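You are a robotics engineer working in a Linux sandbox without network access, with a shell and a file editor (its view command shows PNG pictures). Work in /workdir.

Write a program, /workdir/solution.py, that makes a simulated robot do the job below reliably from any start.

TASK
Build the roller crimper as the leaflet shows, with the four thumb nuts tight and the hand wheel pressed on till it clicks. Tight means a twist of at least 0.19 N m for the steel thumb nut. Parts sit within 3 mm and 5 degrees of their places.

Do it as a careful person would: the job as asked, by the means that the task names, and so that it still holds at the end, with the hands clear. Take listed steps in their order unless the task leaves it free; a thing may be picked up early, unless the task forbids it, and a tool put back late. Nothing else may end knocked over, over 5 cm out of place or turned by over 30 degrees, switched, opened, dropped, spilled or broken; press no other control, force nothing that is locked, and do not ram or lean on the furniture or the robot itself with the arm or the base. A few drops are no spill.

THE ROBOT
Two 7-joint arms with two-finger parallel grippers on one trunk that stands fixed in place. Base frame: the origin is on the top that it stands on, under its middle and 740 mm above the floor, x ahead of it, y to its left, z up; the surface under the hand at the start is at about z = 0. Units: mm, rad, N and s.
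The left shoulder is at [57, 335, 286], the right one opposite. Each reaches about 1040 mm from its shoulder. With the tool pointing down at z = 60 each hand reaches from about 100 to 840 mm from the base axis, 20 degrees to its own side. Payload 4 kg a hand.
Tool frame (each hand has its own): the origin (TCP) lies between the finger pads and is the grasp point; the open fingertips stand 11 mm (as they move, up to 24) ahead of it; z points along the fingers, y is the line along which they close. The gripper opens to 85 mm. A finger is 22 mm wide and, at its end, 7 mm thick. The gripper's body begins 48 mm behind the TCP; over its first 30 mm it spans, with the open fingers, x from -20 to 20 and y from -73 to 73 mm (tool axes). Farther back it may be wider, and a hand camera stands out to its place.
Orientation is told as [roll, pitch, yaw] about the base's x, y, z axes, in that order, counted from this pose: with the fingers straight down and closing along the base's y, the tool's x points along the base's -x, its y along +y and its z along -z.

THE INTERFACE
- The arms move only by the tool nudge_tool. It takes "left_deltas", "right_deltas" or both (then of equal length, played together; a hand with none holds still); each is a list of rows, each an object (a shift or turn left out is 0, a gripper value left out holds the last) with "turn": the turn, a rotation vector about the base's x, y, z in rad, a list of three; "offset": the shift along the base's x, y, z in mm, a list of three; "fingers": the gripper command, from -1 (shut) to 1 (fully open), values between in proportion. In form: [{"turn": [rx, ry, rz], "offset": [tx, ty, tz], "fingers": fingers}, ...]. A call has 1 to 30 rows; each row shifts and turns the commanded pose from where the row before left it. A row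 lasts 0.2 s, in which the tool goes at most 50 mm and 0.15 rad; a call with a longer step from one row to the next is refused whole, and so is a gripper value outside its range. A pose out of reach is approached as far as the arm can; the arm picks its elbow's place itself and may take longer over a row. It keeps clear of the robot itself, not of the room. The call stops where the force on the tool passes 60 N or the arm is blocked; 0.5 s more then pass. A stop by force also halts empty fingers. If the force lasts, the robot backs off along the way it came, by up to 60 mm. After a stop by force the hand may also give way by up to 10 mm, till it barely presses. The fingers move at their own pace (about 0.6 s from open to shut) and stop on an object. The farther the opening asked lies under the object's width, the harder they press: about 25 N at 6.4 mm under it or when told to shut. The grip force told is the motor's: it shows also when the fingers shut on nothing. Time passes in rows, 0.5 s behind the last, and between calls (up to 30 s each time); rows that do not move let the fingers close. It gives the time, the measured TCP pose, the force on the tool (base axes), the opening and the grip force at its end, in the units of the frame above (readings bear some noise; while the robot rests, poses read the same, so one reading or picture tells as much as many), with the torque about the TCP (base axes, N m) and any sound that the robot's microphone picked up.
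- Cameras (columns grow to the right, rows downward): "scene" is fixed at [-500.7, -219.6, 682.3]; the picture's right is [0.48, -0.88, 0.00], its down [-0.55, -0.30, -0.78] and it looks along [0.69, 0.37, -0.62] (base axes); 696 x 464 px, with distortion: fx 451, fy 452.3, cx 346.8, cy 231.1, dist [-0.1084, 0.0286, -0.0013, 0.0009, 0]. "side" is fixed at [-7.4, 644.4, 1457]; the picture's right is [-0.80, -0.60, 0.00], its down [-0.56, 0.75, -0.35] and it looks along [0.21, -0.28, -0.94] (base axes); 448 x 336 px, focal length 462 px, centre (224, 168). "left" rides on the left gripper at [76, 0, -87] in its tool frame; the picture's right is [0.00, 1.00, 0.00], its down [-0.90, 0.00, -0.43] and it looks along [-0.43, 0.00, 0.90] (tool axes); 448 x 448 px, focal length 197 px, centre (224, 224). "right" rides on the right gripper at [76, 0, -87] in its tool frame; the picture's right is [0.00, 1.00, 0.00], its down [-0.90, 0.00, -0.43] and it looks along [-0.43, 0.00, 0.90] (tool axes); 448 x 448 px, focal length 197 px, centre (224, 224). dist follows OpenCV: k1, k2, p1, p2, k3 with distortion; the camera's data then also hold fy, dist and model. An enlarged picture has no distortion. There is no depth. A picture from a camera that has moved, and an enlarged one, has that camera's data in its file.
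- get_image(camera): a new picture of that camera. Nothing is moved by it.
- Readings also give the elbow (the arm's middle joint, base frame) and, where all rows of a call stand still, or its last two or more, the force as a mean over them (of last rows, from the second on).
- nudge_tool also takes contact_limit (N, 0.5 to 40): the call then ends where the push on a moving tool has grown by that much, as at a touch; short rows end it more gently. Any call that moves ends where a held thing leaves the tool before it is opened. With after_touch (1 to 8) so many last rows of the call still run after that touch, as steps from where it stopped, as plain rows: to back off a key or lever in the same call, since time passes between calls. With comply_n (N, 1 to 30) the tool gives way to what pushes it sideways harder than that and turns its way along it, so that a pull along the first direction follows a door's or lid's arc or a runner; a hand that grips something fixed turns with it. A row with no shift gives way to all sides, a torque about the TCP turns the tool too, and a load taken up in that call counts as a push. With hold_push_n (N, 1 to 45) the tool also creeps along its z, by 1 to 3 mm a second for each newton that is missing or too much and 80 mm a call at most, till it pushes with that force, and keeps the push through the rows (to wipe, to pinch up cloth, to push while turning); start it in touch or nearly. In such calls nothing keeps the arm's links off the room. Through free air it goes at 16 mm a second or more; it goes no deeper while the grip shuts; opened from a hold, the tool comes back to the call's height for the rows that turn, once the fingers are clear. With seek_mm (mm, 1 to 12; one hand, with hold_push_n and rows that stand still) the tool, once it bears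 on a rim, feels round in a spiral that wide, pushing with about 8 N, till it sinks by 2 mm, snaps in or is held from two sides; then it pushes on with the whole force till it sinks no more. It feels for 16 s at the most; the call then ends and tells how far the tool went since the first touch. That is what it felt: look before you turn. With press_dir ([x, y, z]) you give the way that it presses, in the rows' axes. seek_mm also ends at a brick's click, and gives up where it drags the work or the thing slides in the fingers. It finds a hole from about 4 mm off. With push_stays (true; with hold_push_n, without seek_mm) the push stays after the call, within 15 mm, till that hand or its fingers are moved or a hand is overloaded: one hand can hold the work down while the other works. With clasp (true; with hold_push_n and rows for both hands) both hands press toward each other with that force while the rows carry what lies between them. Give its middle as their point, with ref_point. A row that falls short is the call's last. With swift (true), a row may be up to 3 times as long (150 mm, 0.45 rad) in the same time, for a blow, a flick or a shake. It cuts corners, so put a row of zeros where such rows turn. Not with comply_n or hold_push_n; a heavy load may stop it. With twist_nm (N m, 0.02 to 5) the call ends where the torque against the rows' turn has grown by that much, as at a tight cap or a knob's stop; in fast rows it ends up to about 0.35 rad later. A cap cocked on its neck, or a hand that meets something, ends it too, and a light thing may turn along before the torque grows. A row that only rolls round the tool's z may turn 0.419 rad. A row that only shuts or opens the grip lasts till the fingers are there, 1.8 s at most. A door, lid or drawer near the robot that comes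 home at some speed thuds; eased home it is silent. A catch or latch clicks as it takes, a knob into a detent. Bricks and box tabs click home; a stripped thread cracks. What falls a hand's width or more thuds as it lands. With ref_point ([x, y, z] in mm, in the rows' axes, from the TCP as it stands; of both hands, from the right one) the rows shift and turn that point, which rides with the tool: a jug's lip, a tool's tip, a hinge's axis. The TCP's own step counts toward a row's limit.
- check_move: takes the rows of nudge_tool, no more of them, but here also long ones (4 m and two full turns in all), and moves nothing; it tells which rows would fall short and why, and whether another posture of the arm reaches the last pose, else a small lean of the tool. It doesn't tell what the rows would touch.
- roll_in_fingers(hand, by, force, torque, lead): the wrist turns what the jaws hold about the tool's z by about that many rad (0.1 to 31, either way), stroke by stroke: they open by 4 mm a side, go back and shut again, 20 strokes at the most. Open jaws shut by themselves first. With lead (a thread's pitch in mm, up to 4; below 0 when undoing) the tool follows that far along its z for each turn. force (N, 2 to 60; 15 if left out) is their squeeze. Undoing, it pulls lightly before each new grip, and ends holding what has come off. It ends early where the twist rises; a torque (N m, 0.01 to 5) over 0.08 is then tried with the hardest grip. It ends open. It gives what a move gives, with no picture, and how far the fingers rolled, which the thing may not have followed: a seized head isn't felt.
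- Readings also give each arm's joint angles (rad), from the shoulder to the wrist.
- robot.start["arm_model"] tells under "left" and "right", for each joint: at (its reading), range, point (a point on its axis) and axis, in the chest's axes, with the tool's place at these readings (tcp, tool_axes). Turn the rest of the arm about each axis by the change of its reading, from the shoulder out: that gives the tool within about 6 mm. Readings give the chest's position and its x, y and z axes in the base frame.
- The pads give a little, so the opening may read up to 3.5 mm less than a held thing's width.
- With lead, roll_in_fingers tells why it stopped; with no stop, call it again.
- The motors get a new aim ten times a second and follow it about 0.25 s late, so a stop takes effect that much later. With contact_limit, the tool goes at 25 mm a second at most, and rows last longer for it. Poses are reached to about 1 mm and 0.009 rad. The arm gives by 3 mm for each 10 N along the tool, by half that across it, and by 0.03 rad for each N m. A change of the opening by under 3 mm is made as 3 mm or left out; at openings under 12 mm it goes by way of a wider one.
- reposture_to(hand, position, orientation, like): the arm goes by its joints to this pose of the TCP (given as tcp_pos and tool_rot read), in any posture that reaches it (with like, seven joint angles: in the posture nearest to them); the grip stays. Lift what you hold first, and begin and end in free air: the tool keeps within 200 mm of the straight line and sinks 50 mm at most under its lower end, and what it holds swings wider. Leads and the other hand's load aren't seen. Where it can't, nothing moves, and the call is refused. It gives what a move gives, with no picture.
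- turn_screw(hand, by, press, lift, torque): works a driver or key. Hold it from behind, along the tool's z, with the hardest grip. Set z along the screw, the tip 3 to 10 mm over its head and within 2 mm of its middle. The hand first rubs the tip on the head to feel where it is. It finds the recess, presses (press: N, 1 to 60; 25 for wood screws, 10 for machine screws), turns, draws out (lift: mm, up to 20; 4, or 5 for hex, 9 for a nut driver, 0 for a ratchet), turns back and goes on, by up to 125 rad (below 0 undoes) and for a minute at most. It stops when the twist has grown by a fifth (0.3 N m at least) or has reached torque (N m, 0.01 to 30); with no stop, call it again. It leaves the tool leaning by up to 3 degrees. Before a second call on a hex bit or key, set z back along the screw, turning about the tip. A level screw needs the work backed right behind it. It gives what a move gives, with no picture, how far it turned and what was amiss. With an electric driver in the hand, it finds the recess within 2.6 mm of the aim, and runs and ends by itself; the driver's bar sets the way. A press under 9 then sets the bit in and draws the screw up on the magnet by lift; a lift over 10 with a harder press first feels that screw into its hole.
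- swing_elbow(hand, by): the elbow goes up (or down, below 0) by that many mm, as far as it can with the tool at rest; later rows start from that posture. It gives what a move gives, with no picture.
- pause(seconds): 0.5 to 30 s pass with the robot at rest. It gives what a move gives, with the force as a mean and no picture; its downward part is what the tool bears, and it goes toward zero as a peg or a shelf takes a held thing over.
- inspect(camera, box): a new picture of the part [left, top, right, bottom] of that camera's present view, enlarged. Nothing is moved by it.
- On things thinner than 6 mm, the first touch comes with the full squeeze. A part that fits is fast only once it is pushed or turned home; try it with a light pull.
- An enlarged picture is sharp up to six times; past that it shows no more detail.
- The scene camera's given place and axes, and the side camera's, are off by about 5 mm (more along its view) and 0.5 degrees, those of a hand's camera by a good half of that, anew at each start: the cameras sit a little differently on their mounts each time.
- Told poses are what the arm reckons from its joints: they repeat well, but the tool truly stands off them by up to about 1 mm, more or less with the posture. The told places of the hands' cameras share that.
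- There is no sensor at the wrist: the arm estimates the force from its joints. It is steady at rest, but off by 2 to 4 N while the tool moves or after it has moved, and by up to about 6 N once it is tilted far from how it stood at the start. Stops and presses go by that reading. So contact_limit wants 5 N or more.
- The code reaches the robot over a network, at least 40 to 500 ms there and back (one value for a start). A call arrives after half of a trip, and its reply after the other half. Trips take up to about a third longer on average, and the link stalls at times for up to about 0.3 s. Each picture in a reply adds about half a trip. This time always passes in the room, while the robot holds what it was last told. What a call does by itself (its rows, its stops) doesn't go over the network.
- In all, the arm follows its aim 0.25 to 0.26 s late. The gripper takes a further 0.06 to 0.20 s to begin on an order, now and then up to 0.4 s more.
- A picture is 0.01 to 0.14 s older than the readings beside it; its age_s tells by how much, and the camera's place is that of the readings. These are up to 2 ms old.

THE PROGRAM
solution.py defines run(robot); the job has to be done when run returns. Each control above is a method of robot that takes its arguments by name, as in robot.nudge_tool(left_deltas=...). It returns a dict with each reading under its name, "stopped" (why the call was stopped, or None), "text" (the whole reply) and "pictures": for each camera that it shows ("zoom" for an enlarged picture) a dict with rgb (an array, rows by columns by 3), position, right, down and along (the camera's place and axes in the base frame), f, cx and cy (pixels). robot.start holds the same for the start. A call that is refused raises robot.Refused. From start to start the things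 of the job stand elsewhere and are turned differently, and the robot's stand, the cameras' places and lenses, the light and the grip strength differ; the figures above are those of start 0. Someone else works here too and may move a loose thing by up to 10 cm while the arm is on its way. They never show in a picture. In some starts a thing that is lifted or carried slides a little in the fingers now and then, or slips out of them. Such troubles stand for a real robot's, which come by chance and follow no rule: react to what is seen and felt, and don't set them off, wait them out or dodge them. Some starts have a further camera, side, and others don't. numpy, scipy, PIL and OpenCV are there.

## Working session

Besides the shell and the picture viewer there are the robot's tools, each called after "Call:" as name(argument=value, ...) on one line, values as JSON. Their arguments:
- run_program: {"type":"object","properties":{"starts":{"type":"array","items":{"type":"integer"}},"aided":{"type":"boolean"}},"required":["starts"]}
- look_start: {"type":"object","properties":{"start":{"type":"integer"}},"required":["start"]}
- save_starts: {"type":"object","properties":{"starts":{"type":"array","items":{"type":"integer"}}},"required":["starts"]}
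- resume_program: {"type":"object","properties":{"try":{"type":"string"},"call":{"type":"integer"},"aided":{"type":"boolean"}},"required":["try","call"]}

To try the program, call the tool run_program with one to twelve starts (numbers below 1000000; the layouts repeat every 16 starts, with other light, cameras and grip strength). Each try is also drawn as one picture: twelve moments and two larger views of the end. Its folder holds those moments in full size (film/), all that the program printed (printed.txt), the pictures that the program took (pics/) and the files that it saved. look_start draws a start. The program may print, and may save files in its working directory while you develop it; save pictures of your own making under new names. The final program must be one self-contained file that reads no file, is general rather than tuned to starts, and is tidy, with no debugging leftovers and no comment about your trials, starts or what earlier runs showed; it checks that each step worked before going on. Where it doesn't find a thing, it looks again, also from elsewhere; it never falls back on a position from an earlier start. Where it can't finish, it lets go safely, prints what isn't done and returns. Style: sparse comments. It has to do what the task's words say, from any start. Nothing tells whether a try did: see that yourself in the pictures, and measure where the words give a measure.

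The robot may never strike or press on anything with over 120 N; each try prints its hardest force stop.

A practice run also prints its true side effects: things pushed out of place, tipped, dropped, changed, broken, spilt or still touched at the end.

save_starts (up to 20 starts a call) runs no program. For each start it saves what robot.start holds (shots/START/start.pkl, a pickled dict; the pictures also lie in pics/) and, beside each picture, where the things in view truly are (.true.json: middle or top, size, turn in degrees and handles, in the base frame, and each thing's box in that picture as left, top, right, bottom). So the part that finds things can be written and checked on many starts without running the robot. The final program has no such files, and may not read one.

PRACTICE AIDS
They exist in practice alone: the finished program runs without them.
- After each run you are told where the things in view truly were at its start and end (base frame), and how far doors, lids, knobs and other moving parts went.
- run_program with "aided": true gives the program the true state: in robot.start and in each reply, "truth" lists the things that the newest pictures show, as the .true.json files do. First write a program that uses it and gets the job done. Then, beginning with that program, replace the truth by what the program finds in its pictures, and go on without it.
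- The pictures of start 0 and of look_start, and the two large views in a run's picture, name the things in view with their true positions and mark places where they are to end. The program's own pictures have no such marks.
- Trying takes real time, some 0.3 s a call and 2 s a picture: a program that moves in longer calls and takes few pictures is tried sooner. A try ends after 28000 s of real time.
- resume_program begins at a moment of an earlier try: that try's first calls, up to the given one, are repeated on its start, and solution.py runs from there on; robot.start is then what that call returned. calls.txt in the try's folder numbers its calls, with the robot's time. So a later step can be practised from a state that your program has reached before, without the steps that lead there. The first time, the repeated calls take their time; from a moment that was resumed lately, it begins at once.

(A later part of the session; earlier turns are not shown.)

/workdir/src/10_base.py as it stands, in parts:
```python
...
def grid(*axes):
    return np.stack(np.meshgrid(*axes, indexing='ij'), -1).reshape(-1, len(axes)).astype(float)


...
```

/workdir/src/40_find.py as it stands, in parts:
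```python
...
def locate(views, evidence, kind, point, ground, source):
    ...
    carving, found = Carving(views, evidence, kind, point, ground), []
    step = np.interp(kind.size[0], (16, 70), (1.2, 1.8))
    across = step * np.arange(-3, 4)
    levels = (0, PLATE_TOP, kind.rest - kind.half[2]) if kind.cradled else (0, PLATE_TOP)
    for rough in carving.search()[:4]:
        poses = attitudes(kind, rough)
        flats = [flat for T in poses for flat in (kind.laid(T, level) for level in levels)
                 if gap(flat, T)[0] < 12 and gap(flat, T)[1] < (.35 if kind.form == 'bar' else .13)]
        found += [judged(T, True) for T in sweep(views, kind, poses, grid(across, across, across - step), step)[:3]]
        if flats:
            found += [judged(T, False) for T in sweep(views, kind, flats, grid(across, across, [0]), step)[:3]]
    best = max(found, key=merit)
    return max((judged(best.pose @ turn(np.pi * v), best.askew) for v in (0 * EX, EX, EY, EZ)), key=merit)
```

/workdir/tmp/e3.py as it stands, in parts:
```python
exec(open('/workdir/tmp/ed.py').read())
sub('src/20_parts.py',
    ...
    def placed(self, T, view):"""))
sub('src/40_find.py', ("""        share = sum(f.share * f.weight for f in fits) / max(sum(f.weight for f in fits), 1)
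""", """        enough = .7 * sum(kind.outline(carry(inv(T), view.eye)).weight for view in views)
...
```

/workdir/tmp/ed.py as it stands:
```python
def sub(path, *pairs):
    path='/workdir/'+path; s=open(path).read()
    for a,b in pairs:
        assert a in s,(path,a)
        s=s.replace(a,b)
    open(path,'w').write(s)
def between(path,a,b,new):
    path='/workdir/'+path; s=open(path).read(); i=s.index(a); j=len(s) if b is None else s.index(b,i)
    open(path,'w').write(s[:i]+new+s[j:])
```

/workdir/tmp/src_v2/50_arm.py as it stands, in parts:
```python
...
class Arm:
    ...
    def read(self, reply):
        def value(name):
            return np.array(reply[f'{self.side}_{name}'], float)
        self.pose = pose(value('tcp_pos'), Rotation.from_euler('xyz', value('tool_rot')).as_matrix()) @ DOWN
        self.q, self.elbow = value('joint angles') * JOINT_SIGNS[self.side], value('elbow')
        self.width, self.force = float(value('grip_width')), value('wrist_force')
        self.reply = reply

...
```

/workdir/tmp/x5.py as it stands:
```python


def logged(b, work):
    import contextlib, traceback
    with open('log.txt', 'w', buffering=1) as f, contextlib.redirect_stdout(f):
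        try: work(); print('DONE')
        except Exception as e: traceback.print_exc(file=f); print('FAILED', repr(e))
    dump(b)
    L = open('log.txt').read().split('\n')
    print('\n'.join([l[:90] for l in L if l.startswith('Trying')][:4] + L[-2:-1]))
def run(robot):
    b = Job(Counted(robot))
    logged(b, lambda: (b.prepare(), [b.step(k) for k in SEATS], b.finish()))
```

View /workdir/tmp/a.png

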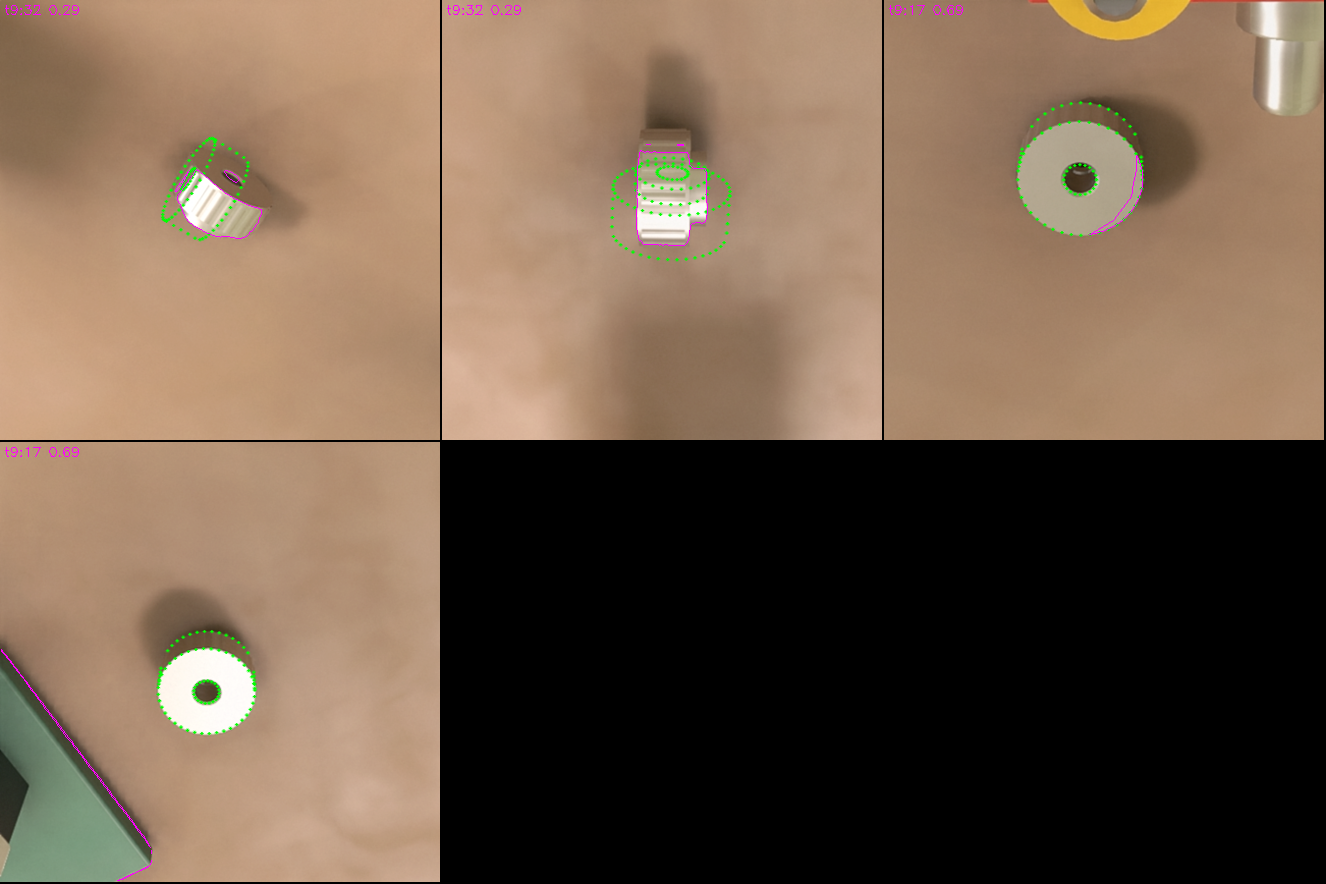

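```bash
cd /workdir; python3 - <<'EOF'
exec(open('/workdir/tmp/ed.py').read())
sub('src/40_find.py', ("grid(across, across, across - step), step)[:3]]", "grid(across, across, across - step), step)[:6]]"), ("grid(across, across, [0]), step)[:3]]", "grid(across, across, [0]), step)[:10]]"))
EOF
(python3 tmp/t11.py 026_start5 | cut -c1-130 > tmp/o1.txt) & python3 tmp/t11.py 026_start9:6,7,9,17,18,19,29,31,32,33,38,15,37 026_start4:25,23,38,17,28 | cut -c1-130; wait; cat tmp/o1.txt
```

```text
026_start9 6 thumb nu 0.34 [0.39 0.35] [387.1   8.3  24.2] [ 0.99 -0.   -0.13] askew  ('old 0.31', array([425.,  44.,  63.])) 8s
026_start9 7 thumb nu 0.65 [0.68 0.47] [280.2 115.4  12.5] [-1. -0. -0.]   ('old 0.02', array([221., 101.,  18.])) 5s
026_start9 9 thumb nu 0.69 [0.75 0.36] [279.9 114.9  12. ] [-1.  0. -0.]   ('old 0.64', array([280., 115.,  12.])) 4s
026_start9 17 thumb nu 0.69 [0.81 0.02] [335.9 -38.8   6.5] [-0. -0.  1.]   ('old 0.86', array([336., -39.,   6.])) 7s
026_start9 18 thumb nu 0.77 [0.82 0.45] [196.3   4.9   6.5] [-0. -0.  1.]   ('old 0.93', array([196.,   5.,   6.])) 3s
026_start9 19 thumb nu 0.84 [0.91 0.47] [197.    5.2   6.7] [0. 0. 1.]   ('old 0.95', array([197.,   5.,   6.])) 4s
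026_start9 29 thumb nu 0.64 [0.68 0.4 ] [280.1 115.2  11.6] [ 1. -0. -0.]   ('old 0.67', array([280., 115.,  12.])) 5s
026_start9 31 thumb nu 0.73 [0.78 0.46] [279.8 115.8  12. ] [-1. -0.  0.]   ('old 0.69', array([282., 115.,  14.])) 8s
026_start9 32 thumb nu 0.64 [0.68 0.44] [189.2   3.7  12.3] [ 1.  0. -0.]   ('old 0.59', array([189.,   4.,  12.])) 3s
026_start9 33 thumb nu 0.68 [0.69 0.61] [188.6   3.3  12.2] [1. 0. 0.]   ('old 0.58', array([189.,   4.,  12.])) 4s
026_start9 38 thumb nu 0.60 [0.75 0.11] [188.7   3.8  12.5] [-1. -0. -0.] askew  ('old 0.74', array([189.,   4.,  12.])) 10s
026_start9 15 thumb nu 0.27 [0.42 0.07] [-33.8  43.2  23.4] [-0.97  0.    0.23] askew  ('old 0.21', array([-30.,  99.,  21.])) 7s
026_start9 37 thumb nu 0.33 [ 0.45 -0.06] [366.   79.1  90.7] [-0.95 -0.01 -0.31] askew  ('old 0.11', array([336.,  74.,  -7.])) 4
026_start4 25 lower be 0.81 [0.98 0.28] [236.8 -13.4  13.4] [ 0. -0.  1.]   ('old 0.99', array([237., -14.,  13.])) 4s
026_start4 23 lower be 0.79 [0.97 0.45] [459.9  54.2  19.3] [-0.19  0.02  0.98] askew  ('old 0.97', array([460.,  54.,  19.])) 4s
026_start4 38 double b 0.42 [0.42 0.63] [342.8 168.3  42.6] [-0.86  0.5   0.11] askew  ('old 0.53', array([339., 173.,  37.])) 5s
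026_start4 17 lower be 0.50 [0.49 0.53] [462.7  55.2  22.9] [-0.  0.  1.]   ('old 0.22', array([367.,  73., 100.])) 5s
026_start4 28 double b 0.47 [0.48 0.64] [342.9 164.8  44.1] [-0.83 -0.49  0.28] askew  ('old 0.45', array([350., 147.,  84.])) 3s
026_start5 0 lower be 0.86 [0.99 0.47] [ 331.8 -283.4   12.5] [ 0. -0.  1.]   ('old 0.99', array([ 332., -283.,   13.])) 4s
026_start5 1 plain ro 0.75 [0.76 0.79] [384.9 331.3  23.1] [-0. -0.  1.]   ('old 0.79', array([385., 329.,  15.])) 4s
026_start5 2 plain ro 0.76 [0.75 0.83] [384.7 330.6  23. ] [0. 0. 1.]   ('old 0.69', array([382., 328.,  15.])) 3s
026_start5 3 plain ro 0.52 [0.62 0.36] [404.6 333.   15.5] [0. 0. 1.]   ('old 0.46', array([310., 142.,  34.])) 5s
026_start5 4 plain ro 0.71 [0.72 0.73] [384.7 331.2  23.1] [-0.  0.  1.]   ('old 0.71', array([385., 330.,  15.])) 6s
026_start5 5 plain ro 0.54 [0.63 0.46] [385.1 330.   23.2] [-0.  0.  1.]   ('old 0.42', array([312., 118.,  85.])) 3s
026_start5 6 plain ro 0.51 [0.6  0.37] [409.5 330.4  15.3] [0. 0. 1.]   ('old 0.41', array([302., 136.,  44.])) 3s
026_start5 7 plain ro 0.60 [0.66 0.5 ] [424.1 333.4  15.3] [-0. -0.  1.]   ('old 0.47', array([424., 146.,  29.])) 3s
026_start5 8 plain ro 0.76 [0.77 0.8 ] [384.7 330.9  23. ] [0. 0. 1.]   ('old 0.77', array([385., 331.,  23.])) 3s
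026_start5 9 double b 0.86 [0.95 0.56] [ 505.2 -306.6   34.7] [ 1. -0. -0.]   ('old 0.96', array([ 505., -307.,   35.])) 2s
026_start5 10 double b 0.06 [0.3  0.15] [ 301.4 -306.   172.1] [-0.13 -0.03  0.99] askew  ('old 0.36', array([ 255., -216.,   20.]
026_start5 11 double b 0.93 [0.99 0.73] [ 205.2 -331.9   15.1] [-0. -0.  1.]   ('old 0.99', array([ 205., -332.,   15.])) 2s
026_start5 12 drive ro 0.40 [0.48 0.29] [332.8 517.3  15.4] [0. 0. 1.]   ('old 0.51', array([329., 455.,   8.])) 7s
026_start5 13 drive ro 0.34 [0.5  0.17] [363.3 530.2  23.6] [0. 0. 1.]   ('old 0.64', array([357., 499.,  11.])) 3s
026_start5 14 drive ro 0.52 [0.53 0.5 ] [333.5 492.7  15.1] [0. 0. 1.]   ('old 0.64', array([340., 500.,  19.])) 7s
026_start5 15 drive ro 0.56 [0.63 0.47] [333.3 496.8  15.1] [0. 0. 1.]   ('old 0.57', array([342., 497.,  15.])) 4s
026_start5 16 drive ro 0.59 [0.58 0.59] [333.5 491.1  15. ] [-0. -0.  1.]   ('old 0.53', array([376., 470.,  91.])) 3s
026_start5 17 drive ro 0.52 [0.57 0.46] [333.1 493.7  14.9] [ 0. -0.  1.]   ('old 0.62', array([349., 501.,  23.])) 3s
026_start5 18 drive ro 0.52 [0.55 0.49] [332.9 496.2  15.1] [0. 0. 1.]   ('old 0.55', array([368., 512.,  25.])) 5s
026_start5 19 drive ro 0.54 [0.56 0.52] [333.3 493.   14.9] [ 0. -0.  1.]   ('old 0.59', array([342., 501.,  15.])) 4s
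026_start5 20 drive ro 0.57 [0.57 0.56] [333.7 493.2  15. ] [0. 0. 1.]   ('old 0.60', array([358., 503.,  23.])) 4s
026_start5 21 drive ro 0.63 [0.61 0.65] [334.4 491.7  14.9] [0. 0. 1.]   ('old 0.66', array([334., 492.,  15.])) 5s
026_start5 22 drive ro 0.51 [0.51 0.51] [333. 495.  15.] [0. 0. 1.]   ('old 0.57', array([344., 504.,  25.])) 4s
026_start5 23 drive ro 0.56 [0.57 0.53] [333.4 493.7  15. ] [0. 0. 1.]   ('old 0.55', array([368., 511.,  23.])) 5s
026_start5 24 drive ro 0.54 [0.55 0.53] [333.8 492.3  15.1] [-0. -0.  1.]   ('old 0.56', array([378., 508.,  15.])) 3s
026_start5 25 drive ro 0.61 [0.55 0.69] [364.1 509.2  15.4] [ 0. -0.  1.]   ('old 0.50', array([303., 495.,  10.])) 3s
026_start5 26 drive ro 0.58 [0.62 0.53] [334.1 492.6  14.9] [ 0. -0.  1.]   ('old 0.61', array([366., 525.,  21.])) 3s
026_start5 27 drive ro 0.60 [0.61 0.58] [333.3 495.   15.1] [0. 0. 1.]   ('old 0.59', array([369., 507.,  25.])) 4s
026_start5 28 drive ro 0.53 [0.55 0.49] [333.5 491.   15.2] [0. 0. 1.]   ('old 0.61', array([334., 498.,  23.])) 4s
026_start5 29 drive ro 0.54 [0.6  0.43] [357.2 500.7  15.3] [0. 0. 1.]   ('old 0.60', array([368., 510.,  28.])) 3s
026_start5 30 drive ro 0.51 [0.53 0.48] [333.1 494.2  15.1] [0. 0. 1.]   ('old 0.62', array([332., 499.,  23.])) 3s
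026_start5 31 drive ro 0.50 [0.52 0.47] [333.2 494.6  15. ] [0. 0. 1.]   ('old 0.60', array([360., 503.,  23.])) 4s
026_start5 32 drive ro 0.58 [0.56 0.61] [332.9 495.9  15.1] [ 0. -0.  1.]   ('old 0.63', array([368., 527.,  15.])) 3s
026_start5 33 drive ro 0.54 [0.54 0.56] [368.9 510.   15.2] [0. 0. 1.]   ('old 0.64', array([366., 521.,  20.])) 3s
026_start5 34 drive ro 0.56 [0.58 0.52] [333.3 494.6  15.1] [ 0. -0.  1.]   ('old 0.61', array([350., 503.,  19.])) 3s
026_start5 35 drive ro 0.52 [0.56 0.46] [333.2 495.1  15.1] [0. 0. 1.]   ('old 0.52', array([379., 503.,  31.])) 4s
026_start5 36 drive ro 0.55 [0.53 0.59] [334.3 489.8  15.1] [0. 0. 1.]   ('old 0.53', array([398., 474.,  94.])) 3s
026_start5 37 drive ro 0.66 [0.64 0.7 ] [332.8 494.8  15.1] [-0.  0.  1.]   ('old 0.52', array([367., 524.,  25.])) 3s
026_start5 38 drive ro 0.59 [0.61 0.57] [333.5 493.4  14.9] [ 0. -0.  1.]   ('old 0.57', array([309., 493.,  23.])) 4s
026_start5 39 drive ro 0.48 [0.54 0.39] [333.1 493.5  14.9] [0. 0. 1.]   ('old 0.50', array([383., 503.,  41.])) 3s
026_start5 40 drive ro 0.68 [0.68 0.67] [333.9 492.8  14.9] [ 0. -0.  1.]   ('old 0.69', array([355., 496.,   5.])) 3s
026_start5 41 drive ro 0.58 [0.62 0.52] [333.8 492.4  14.9] [0. 0. 1.]   ('old 0.59', array([378., 506.,  25.])) 3s
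026_start5 42 drive ro 0.57 [0.56 0.57] [333.2 494.   15.1] [ 0. -0.  1.]   ('old 0.56', array([378., 506.,  23.])) 4s
026_start5 43 drive ro 0.55 [0.57 0.53] [333.3 493.7  15. ] [ 0. -0.  1.]   ('old 0.51', array([309., 494.,  20.])) 4s
026_start5 44 drive ro 0.67 [0.68 0.65] [334.2 492.7  14.7] [0. 0. 1.]   ('old 0.64', array([355., 496.,   5.])) 4s
026_start5 45 drive ro 0.47 [0.55 0.35] [333.7 493.8  14.9] [0. 0. 1.]   ('old 0.48', array([387., 488.,  85.])) 4s
026_start5 46 drive ro 0.61 [0.6  0.63] [333.5 496.5  15. ] [ 0. -0.  1.]   ('old 0.54', array([370., 518.,  11.])) 4s
026_start5 47 drive ro 0.51 [0.57 0.43] [333.4 494.7  15.1] [ 0. -0.  1.]   ('old 0.57', array([344., 499.,  18.])) 4s
026_start5 48 drive ro 0.52 [0.55 0.47] [333.1 493.7  14.9] [0. 0. 1.]   ('old 0.51', array([309., 495.,  15.])) 4s
026_start5 49 drive ro 0.50 [0.67 0.23] [332.4 499.7  15.2] [-0.  0.  1.]   ('old 0.54', array([384., 505.,  30.])) 3s
026_start5 50 drive ro 0.55 [0.6  0.48] [333.  495.2  15.1] [0. 0. 1.]   ('old 0.51', array([379., 499.,  41.])) 4s
026_start5 51 drive ro 0.57 [0.61 0.52] [333.3 493.8  15.1] [ 0. -0.  1.]   ('old 0.59', array([354., 496.,   5.])) 4s
026_start5 52 drive ro 0.57 [0.62 0.5 ] [333.4 494.5  15.1] [ 0. -0.  1.]   ('old 0.61', array([333., 498.,  15.])) 5s
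026_start5 53 drive ro 0.63 [0.61 0.65] [333.4 497.4  15.1] [0. 0. 1.]   ('old 0.58', array([342., 497.,  15.])) 4s
026_start5 54 drive ro 0.60 [0.59 0.6 ] [333.5 493.7  15.1] [0. 0. 1.]   ('old 0.54', array([359., 503.,  15.])) 4s
026_start5 55 drive ro 0.53 [0.56 0.48] [356.4 497.   15.3] [-0. -0.  1.]   ('old 0.49', array([302., 492.,  19.])) 4s
026_start5 56 drive ro 0.52 [0.53 0.52] [334.2 489.4  14.8] [-0. -0.  1.]   ('old 0.59', array([334., 494.,  15.])) 3s
026_start5 57 drive ro 0.64 [0.65 0.63] [333.9 492.   14.9] [-0. -0.  1.]   ('old 0.48', array([331., 476.,  13.])) 3s
```

```bash
cd /workdir && ls && ls src tmp && wc -l src/*.py && cat build.sh resume.sh
```

```text
build.sh
pics
resume.sh
runs
shots
solution.py
src
start0
tmp
src:
10_base.py
20_parts.py
30_vision.py
40_find.py
50_arm.py
60_bench.py
65_survey.py
70_handle.py
80_job.py

tmp:
_state.py
a.png
b.png
ba.py
c.png
c1.pkl
c1.py
c2.py
c3.py
cache0.pkl
cache1.pkl
cache10.pkl
cache11.pkl
cache12.pkl
cache13.pkl
cache14.pkl
cache15.pkl
cache2.pkl
cache3.pkl
cache4.pkl
cache5.pkl
cache6.pkl
cache7.pkl
cache8.pkl
cache9.pkl
dbg.py
dev.py
devbot.py
drop.py
e1.py
e2.py
e3.py
ed.py
g.py
kin.py
lay.py
lib.py
m.py
mkcases.py
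mont.py
o1.txt
p1.py
p2.py
p3.py
p4.py
p5.py
quick.py
s1.txt
s2.txt
scene0.png
scene1.png
scene2.png
scene3.png
side0.png
side1.png
sim.py
src_v1
src_v2
t1.py
t10.py
t11.py
t12.py
t2.py
t3.py
t4.py
t5.py
t6.py
t7.py
t8.py
t9.py
undef.py
v.py
v2.py
v3.py
v4.py
v5.py
vis0.py
x0.py
x1.py
x2.py
x3.py
x4.py
x5.py
x6.py
x7.py
x8.py
   262 src/10_base.py
   196 src/20_parts.py
   317 src/30_vision.py
   242 src/40_find.py
   165 src/50_arm.py
   159 src/60_bench.py
   211 src/65_survey.py
   271 src/70_handle.py
   220 src/80_job.py
  2043 total
#!/bin/bash
# usage: build.sh [dev files appended]
cd /workdir; cat src/*.py "$@" > solution.py; python3 -c "compile(open('solution.py').read(),'s','exec')" && wc -l solution.py
#!/bin/bash
# usage: resume.sh run call devfile   -> embeds saved state
cd /workdir; python3 - "$1" "$2" > tmp/_state.py <<'EOP'
import pickle,sys
print("\nCALL = %s\nSTATE = pickle.loads(bytes.fromhex('%s'))"%(sys.argv[2],pickle.dumps(pickle.load(open(f'runs/{sys.argv[1]}/states.pkl','rb'))[int(sys.argv[2])]).hex()))
EOP
./build.sh tmp/dbg.py tmp/_state.py tmp/x5.py "${@:3}"
```

```bash
cd /workdir && cat src/10_base.py src/20_parts.py
```

```text
"""Builds the roller crimper of the leaflet with two arms and their hand cameras.

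Poses are 4 x 4 matrices in mm. The plate's frame has its origin on the table under the middle of
the four studs, x toward the hand wheel's end and y toward the leaflet.
"""
import itertools
from collections import namedtuple
from contextlib import contextmanager
from dataclasses import dataclass
from functools import cached_property, lru_cache

import cv2
import numpy as np
from scipy.sparse.csgraph import dijkstra
from scipy.spatial.transform import Rotation

inv = np.linalg.inv
norm = np.linalg.norm
EX, EY, EZ = np.eye(3)


class Trouble(Exception):
    """A step did not work."""


class Astray(Trouble):
    """A part is not where it should be; place is where it was last."""

    def __init__(self, message, place):
        super().__init__(message)
        self.place = place


class Lost(Trouble):
    """A part is nowhere to be seen, or out of reach."""


# ---------------------------------------------------------------- geometry

def pose(p=(0, 0, 0), R=np.eye(3)):
    T = np.eye(4)
    T[:3, :3], T[:3, 3] = R, p
    return T


def shift(x=0., y=0., z=0.):
    return pose((x, y, z))


def turn(vector):
    return pose(R=cv2.Rodrigues(np.array(vector, float))[0])


def twist(x):
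    return pose(x[:3]) @ turn(x[3:])


def rotvec(T):
    return Rotation.from_matrix(T[:3, :3]).as_rotvec()


def carry(T, points):
    return np.asarray(points, float) @ T[:3, :3].T + T[:3, 3]


def unit(v):
    return v / np.maximum(norm(v, axis=-1, keepdims=True), 1e-9)


def ramp(v, low, high):
    return np.clip((v - low) / (high - low), 0, 1)


def about(point, T):
    """The motion T with its turn taken about a point."""
    return pose(point) @ T @ pose(-np.asarray(point))


def gap(A, B):
    """Distance and angle between two poses."""
    return norm(A[:3, 3] - B[:3, 3]), norm(rotvec(A @ inv(B)))


def blend(A, B, k):
    R = turn(k * rotvec(B @ inv(A)))[:3, :3] @ A[:3, :3]
    return pose(A[:3, 3] + k * (B[:3, 3] - A[:3, 3]), R)


def grid(*axes):
    return np.stack(np.meshgrid(*axes, indexing='ij'), -1).reshape(-1, len(axes)).astype(float)


# A solid is (pose, half sizes, radius of the edges along its z): a box or a cylinder.

def box(centre, half, radius=0.):
    return pose(centre), np.array(half, float), radius


def rod(a, b, radius):
    a, b = np.array(a, float), np.array(b, float)
    z = unit(b - a)
    x = unit(np.cross(EY if abs(z[1]) < .9 else EX, z))
    T = pose((a + b) / 2, np.column_stack([x, np.cross(z, x), z]))
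    return T, np.array([radius, radius, norm(b - a) / 2]), radius


def moved(T, solids):
    return [(T @ S, half, radius) for S, half, radius in solids]


def depths(local, half, radius):
    """Signed distances to a solid of points in its own frame."""
    x, y, z = np.moveaxis(np.abs(local) - half, -1, 0)
    x, y = x + radius, y + radius
    side = np.sqrt(np.maximum(x, 0) ** 2 + np.maximum(y, 0) ** 2) + np.minimum(np.maximum(x, y), 0) - radius
    return np.sqrt(np.maximum(side, 0) ** 2 + np.maximum(z, 0) ** 2) + np.minimum(np.maximum(side, z), 0)


def distance(solids, points):
    """Signed distance from each point to the nearest solid."""
    return np.min([depths((points - T[:3, 3]) @ T[:3, :3], half, radius) for T, half, radius in solids], 0)


def hidden(solids, eye, points, grow=0.):
    """Which points have a solid between them and the eye."""
    out = np.zeros(len(points), bool)
    for T, half, radius in solids:
        o, d = (eye - T[:3, 3]) @ T[:3, :3], (points - eye) @ T[:3, :3] + 1e-9
        a, b = (-half - grow - o) / d, (half + grow - o) / d
        near, far = np.minimum(a, b), np.maximum(a, b)
        near, far = np.maximum(near.max(1), 0), np.minimum(far.min(1), 1)
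        hit = near < far
        if radius:
            k = np.clip(-(d[:, :2] @ o[:2]) / (d[:, :2] ** 2).sum(1), near, far)
            hit &= norm(o[:2] + k[:, None] * d[:, :2], axis=1) < radius + grow
        out |= hit
    return out


def at_height(ray, z):
    """Where a line of sight (origin, direction) is at this height."""
    origin, way = ray
    return origin + np.multiply.outer((z - origin[2]) / way[2], way)


def hull_points(solid, grow=0.):
    T, half, radius = solid
    if not radius:
        return carry(T, grid(*[(-h, h) for h in half + grow]))
    angles, r, h = np.arange(16) * np.pi / 8, radius + grow, half[2] + grow
    return carry(T, [(r * np.cos(a), r * np.sin(a), z) for a in angles for z in (-h, h)])


def beads(solids):
    """Spheres (x, y, z, r) that fill the solids."""
    out = []
    for T, half, radius in solids:
        r = radius if radius and half[2] > radius / 3 else min(half.min(), 14)
        spans = np.maximum(half - r, 0)
        points = grid(*[np.linspace(-s, s, int(np.ceil(2 * s / max(r, 6) - .15)) + 1) if s > 1 else [0]
                        for s in spans])
        out.append(np.c_[carry(T, points), np.full(len(points), r)])
    return np.vstack(out)


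def spacing(solids, spheres, T=np.eye(4)):
    """The least gap between the solids and the spheres, these carried by T."""
    frames, halves, radii = (np.array(column) for column in zip(*solids))
    points, sizes = carry(T, spheres[:, :3]), spheres[:, 3]
    middle = points.mean(0)
    bounds = depths(np.einsum('ni,nij->nj', middle - frames[:, :3, 3], frames[:, :3, :3]), halves, radii)
    bounds -= (norm(points - middle, axis=1) + sizes).max()
    low, high = (points - sizes[:, None]).min(0), (points + sizes[:, None]).max(0)
    outside = np.abs(frames[:, :3, 3] - (low + high) / 2) - (high - low) / 2 - \
        np.einsum('nij,nj->ni', np.abs(frames[:, :3, :3]), halves)
    bounds, least = np.maximum(bounds, outside.max(1)), np.inf
    for i in np.argsort(bounds):
        if bounds[i] >= least:
            break
        least = min(least, (depths((points - frames[i, :3, 3]) @ frames[i, :3, :3], halves[i], radii[i]) - sizes).min())
    return least


# ---------------------------------------------------------------- the robot's build

DOWN = pose(R=np.diag([-1., 1, -1]))
UPPER_ARM, FOREARM, WRIST = 420.8, 314.3, 309.5
SHOULDERS = {'left': np.array([60, 330, 285.8]), 'right': np.array([60, -330, 285.8])}
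JOINT_SIGNS = {'left': np.array([-1, 1, 1, 1, 1, 1, 1]), 'right': np.array([1, 1, -1, 1, -1, 1, -1])}
JOINT_LIMITS = np.array([2.95, 2.1, 3, 2.47, 2, 1.98, 2.8])
LENS = pose((76.4, 0, -86.8), np.column_stack([EY, unit(np.array([-.9028, 0, -.43])),
                                               unit(np.array([-.43, 0, .9028]))]))
FOCAL, PIXELS = 196.6, 448
POST = [rod((0, 0, 0), (0, 0, 92), 49), box((-18, 0, 101), (96, 31, 14)), rod((-82, 0, 88), (-82, 0, 128), 33),
        rod((0, 0, 110), (-170, 0, 730), 19), rod((-168, 0, 720), (-168, 0, 890), 23),
        box((-130, 0, 850), (70, 110, 65))]


def column(side):
    x, y, z = SHOULDERS[side]
    return [rod((x, y, 0), (x, y, z + 45), 47), box((x - 40, y, 45), (18, 30, 45))]


def fingertip(width):
    """How far the fingertips stand ahead of the TCP."""
    return np.interp(width, [0, 17, 30, 42, 53, 64, 75, 85], [24, 24.3, 23.6, 22.4, 20.6, 18.1, 14.8, 11])


def fingers(width):
    tip, w = fingertip(width), width / 2
    solids = [box((0, 0, -76), (20, 42, 28))]
    for s in (-1, 1):
        solids += [box((0, s * (w + 3.5), tip - 19), (11, 3.5, 19)), box((0, s * (w + 8), tip - 25), (9, 5.5, 19)),
                   box((0, s * (w + 16), tip - 52), (14, 16, 11)),
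                   box((0, s * (46 + .13 * width), -68), (14, 19, 24))]
        root, end = np.array([0, 13.2 * s, -77.5]), np.array([0, s * (w + 7.7), tip - 44.5])
        solids.append((pose((root + end) / 2, np.column_stack([EX, np.cross(unit(end - root), EX), unit(end - root)])),
                       np.array([19.5, 6, norm(end - root) / 2 + 6]), 0))
    return solids


def gripper(width):
    return fingers(width) + [
        rod((0, 0, -102), (0, 0, -178), 38), box((-42, 0, -101), (13, 13, 19)), box((80, 0, -99), (19, 14, 19)),
        box((52, 0, -114), (16, 9, 9)), rod((0, 0, -140), (0, 0, -355), 46), box((52, 0, -172), (28, 46, 24))]


@lru_cache(None)
def hand(width, corners=False):
    """The gripper as spheres, and as points at the corners of its fingers."""
    points = np.vstack([hull_points(solid) for solid in fingers(width)[1:]])
    return np.r_[beads(gripper(width)), np.c_[points, np.zeros(len(points))][:None if corners else 0]]


def joints(side, T):
    """Joint angles for a tool pose with the elbow up, or None out of reach."""
    w = T[:3, 3] - WRIST * T[:3, 2] - SHOULDERS[side]
    bend = (w @ w - UPPER_ARM ** 2 - FOREARM ** 2) / (2 * UPPER_ARM * FOREARM)
    if abs(bend) > .95:
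        return None
    q1, q4 = np.arctan2(w[1], w[0]), np.arccos(bend)
    q2 = np.arctan2(norm(w[:2]), w[2]) - np.arctan2(FOREARM * np.sin(q4), UPPER_ARM + FOREARM * bend)
    M = inv(turn(q1 * EZ) @ turn((q2 + q4) * EY)) @ T
    s = 1 if M[0, 2] >= 0 else -1
    return np.array([q1, q2, 0, q4, np.arctan2(s * M[1, 2], s * M[0, 2]), s * np.arccos(np.clip(M[2, 2], -1, 1)),
                     np.arctan2(-s * M[2, 1], s * M[2, 0])])


def in_reach(q):
    return q is not None and (np.abs(q) <= JOINT_LIMITS).all()


def chain(side, q):
    """Elbow and tool pose at these joint angles."""
    A = pose(SHOULDERS[side]) @ turn(q[0] * EZ) @ turn(q[1] * EY) @ turn(q[2] * EZ) @ shift(z=UPPER_ARM)
    B = A @ turn(q[3] * EY) @ shift(z=FOREARM) @ turn(q[4] * EZ) @ turn(q[5] * EY)
    return A[:3, 3], B @ turn((q[6] + np.pi) * EZ) @ shift(z=WRIST)


def links(side, elbow, T):
    wrist = T[:3, 3] - WRIST * T[:3, 2]
    return [rod(SHOULDERS[side], elbow + 45 * unit(elbow - SHOULDERS[side]), 55), rod(elbow, wrist, 50)]


# ---------------------------------------------------------------- the kit

PLATE_TOP, STUD_TOP, PIN_TOP, STUB_END = 10., 122., 24., 156.
STUDS = [(x, y) for x in (-122, 122) for y in (-25, 25)]
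PINS = [(-70, -54), (70, -54), (-50, 45), (50, 45)]
TABLETOP = box((0, 0, -50), (2000, 2000, 50))
SLAB = box((0, 0, PLATE_TOP / 2), (145, 75, PLATE_TOP / 2))
PEGS = [rod((x, y, 0), (x, y, top), 3) for places, top in ((STUDS, STUD_TOP), (PINS, PIN_TOP)) for x, y in places]
MARKS = [rod((x, -62, 0), (x, -62, PLATE_TOP), 8) for x in (-30, 0, 30)]
LEAFLET_SIZE, LEAFLET_SLOPE = (420, 297), np.radians(60)
TILTS = (0, .1, -.1, .2, -.2, .3, -.3, .4, -.4, .6, -.6, .8, -.8)


@dataclass(frozen=True)
class Kind:
    """A kind of part, about its middle: x is the length or the lying axis, z is up as it is fitted.

    rest is the height of its middle as it is laid out; bite is how far the fingertips go below its top.
    """
    name: str
    count: int
    form: str
    size: tuple
    colour: str
    rest: float
    bite: float
    holes: tuple = ()
    bore: float = 3.6
    grooves: tuple = ()

    @property
    def half(self):
        return np.array(self.size) / 2

    @property
    def axis(self):
        return EZ if self.form == 'ring' else EX

    @property
    def cradled(self):
        return self.form in ('roller', 'wheel')

    def solids(self):
        if self.form == 'bar':
            return [box((0, 0, 0), self.half)]
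        return [rod(a * self.axis, b * self.axis, r) for a, b, r in self.sections()]

    def symmetries(self):
        count = 18 if self.form == 'ring' else 1 if self is DRIVE or self is WHEEL else 2
        return [turn(2 * np.pi * i / count * EZ) for i in range(count)]

    def depth(self, direction, start=0.):
        """How far its surface is from its middle, or from start, in one of its own directions."""
        k = np.arange(0, 120, .1)
        return k[np.argmax(distance(self.solids(), start + k[:, None] * direction) > -.01)]

    def face(self, up):
        """Of its own directions that can point up while it rests, the nearest to this one."""
        if self.form == 'bar':
            return np.sign(up) * (np.arange(3) == np.abs(up).argmax())
        along = up @ self.axis
        return np.sign(along) * self.axis if abs(along) > .7 else unit(up - along * self.axis)

    def turns(self, up):
        """How many quarter turns in the hand set it the right way up, when this direction points up."""
        x, y, z = self.face(up)
        if self.cradled:
            return int(abs(x) > .5)
        return 0 if z > .5 else 2 if z < -.5 or (abs(y) > .5 and self.size[0] > 70) else 1

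    def laid(self, T, level=0., up=None):
        """The pose nearest to T in which it rests on a level."""
        up = self.face(T[2, :3] if up is None else up)
        now = T[:3, :3] @ up
        R = turn(np.arccos(np.clip(now[2], -1, 1)) * unit(np.cross(now, EZ))) @ pose(R=T[:3, :3])
        return shift(*T[:2, 3], level + self.depth(-up)) @ R

    def tidy(self, T):
        """The same pose, with a roller or wheel spun about its axis till its z points up."""
        return T @ turn(-np.arctan2(T[2, 1], T[2, 2]) * EX) if self.cradled and abs(T[2, 0]) < .9 else T

    def outline(self, eye):
        return part_outline(self, eye)

    def sections(self):
        """The cylinders of a round part as (from, to, radius), the main one first."""
        x, y, z = self.half
        if self is NUT:
            return [(-3.4, z, y), (-z, 0, 7.8)]
        if self.form != 'roller':
            return [(-x, x, y)]
        shaft = [(x, 136, 5), (136, 145, 8), (145, STUB_END, 5)] if self.colour == 'gold' else [(x, 136, 5)]
        return [(-x, x, y), (-136, -x, 5)] + shaft


LOWER = Kind('lower bearing block', 2, 'bar', (70, 18, 26), 'black', 13, 12.5, (-25, 25), grooves=(1,))
DOUBLE = Kind('double bearing block', 2, 'bar', (70, 18, 30), 'white', 15, 11.5, (-25, 25), grooves=(1, -1))
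CAP = Kind('bearing cap', 2, 'bar', (70, 18, 28), 'red', 14, 10.5, (-25, 25), grooves=(-1,))
TABLE = Kind('feed table', 1, 'bar', (200, 36, 40), 'wood', 20, 12, (-70, 70), 4.4)
STOP = Kind('depth stop', 1, 'bar', (160, 18, 52), 'blue', 26, 16, (-50, 50), 4.6)
BUSH = Kind('spring bush', 4, 'ring', (16, 16, 16), 'yellow', 8, 13, (0,))
NUT = Kind('thumb nut', 4, 'ring', (25, 25, 14), 'steel', 7, 11.5, (0,), 3.3)
PLAIN = Kind('plain roller', 1, 'roller', (220, 30.5, 30.5), 'steel', 23.3, 23)
DRIVE = Kind('drive roller', 1, 'roller', (220, 30.5, 30.5), 'gold', 23.3, 23)
WHEEL = Kind('hand wheel', 1, 'wheel', (23.6, 46.2, 46.2), 'black', 30.3, 33)


def block_seats(z):
    return [shift(x, 0, PLATE_TOP + z) @ turn(np.pi / 2 * EZ) for x in (-122, 122)]


def ring_seats(z):
    return [shift(x, y, PLATE_TOP + z) for x, y in STUDS]


# The leaflet's steps in their order, with the seats in the plate's frame.
SEATS = {LOWER: block_seats(13), PLAIN: [shift(z=PLATE_TOP + 26)], DOUBLE: block_seats(41),
         DRIVE: [shift(z=PLATE_TOP + 56)], CAP: block_seats(70), BUSH: ring_seats(92), NUT: ring_seats(107),
         WHEEL: [shift(156, 0, PLATE_TOP + 56)], TABLE: [shift(0, -54, PLATE_TOP + 20)],
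         STOP: [shift(0, 45, PLATE_TOP + 26)]}


@dataclass(eq=False)
class Part:
    kind: Kind
    pose: np.ndarray
    score: float = 1.
    askew: bool = False

    @property
    def upright(self):
        return not self.askew and not self.kind.turns(self.pose[2, :3])

    def solids(self):
        return moved(self.pose, self.kind.solids())

    def cradle(self):
        half = (60, 22, 7) if self.kind.form == 'roller' else (19, 25, 7)
        return moved(self.pose, [box((0, 0, 7 - self.kind.rest), half)])[0]

    def overlaps(self, other):
        if gap(self.pose, other.pose)[0] > self.kind.half[0] + other.kind.half[0] + 20:
            return False
        return spacing(self.solids()[:1], beads(other.solids()[:1])) < -1


def closing_lines(kind, up):
    """Directions in the part's frame along which the fingers could close on it."""
    if kind.form == 'bar':
        lines = [*np.eye(3), *-np.eye(3)]
    else:
        along = abs(up @ kind.axis)
        side = unit(np.cross(up, kind.axis)) if along < .99 else EY
        count = 24 if along > .7 else 2
        lines = [carry(turn(2 * np.pi * i / count * kind.axis), side) for i in range(count)] + [kind.axis, -kind.axis]
    return [y for y in lines if kind.depth(y) < 36 and abs(y @ up) < .72]


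PADS = grid((-10, -7, -3.5, 0, 3.5, 7, 10), (-.5, .5), np.arange(-33, -2, 3))


def pinches(kind, tip, width):
    """Whether both pads bear on the part, with the fingertips at this pose in its frame."""
    gaps = distance(kind.solids(), carry(tip, PADS * [1, width, 1])).reshape(7, 2, -1)
    return gaps.min() > -1 and (gaps[1:-1].min((0, 2)) < .5).all()


def grasps(part):
    """Ways to hold a part: (tool pose in its frame, width, cost, whether it serves to lift, turn or drag it)."""
    kind, up = part.kind, part.pose[2, :3]
    for y in closing_lines(kind, up):
        z = unit(up - y * (y @ up))
        x = np.cross(y, z)
        frame, options = pose(R=np.column_stack([x, y, z])), []
        long = kind.size[0] > 60 and abs(x[0]) > .5
        end = kind.half[0] + (13 if kind.form == 'roller' else -12)
        for along in [0, 6, -6, 12, -12] + [24, -24] * long + [end, -end] * (long and end > 40):
            centre = along * (EX if long else x)
            width, top = 2 * kind.depth(y, centre * long), kind.depth(z, centre * long)
            low = -3 if part.askew else max(top - (kind.bite if part.upright else 22), 2.5 - top)
            for tilt, level in itertools.product(TILTS, {low, max(low, -3), max(low, top - 7)}):
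                s, c = np.sin(tilt), np.cos(tilt)
                tip = pose(centre) @ frame @ shift(-16 * s * c, 0, level + 11 * abs(s))
                cost = 3 * abs(tilt) + .25 * (level - low) + min(abs(along) * (.2 if long else .4), 15)
                options.append((tip, tilt, width, cost, 'drag' if abs(along) > 40 else 'lift'))
        for tilt in (.82, .97, 1.12, -.45, -.6, -.75):
            side, s, c = np.sign(tilt), np.sin(abs(tilt)), np.cos(tilt)
            if not part.askew and kind.turns(side * x) < kind.turns(up):
                tip = shift(side * (11 * c - min(kind.depth(x) - 2, 12)), 0, 11 * s - min(kind.depth(z) - 2, 12))
                options.append((frame @ tip, tilt, 2 * kind.depth(y), 3 * min(abs(tilt - .97), abs(tilt + .6)), 'turn'))
        for tip, tilt, width, cost, use in options:
            tip = tip @ DOWN @ turn(tilt * EY)
            if pinches(kind, tip, width):
                yield tip @ shift(z=-fingertip(width)), width, cost + 2 * (width > 60) + 4 * abs(y @ up), use
```

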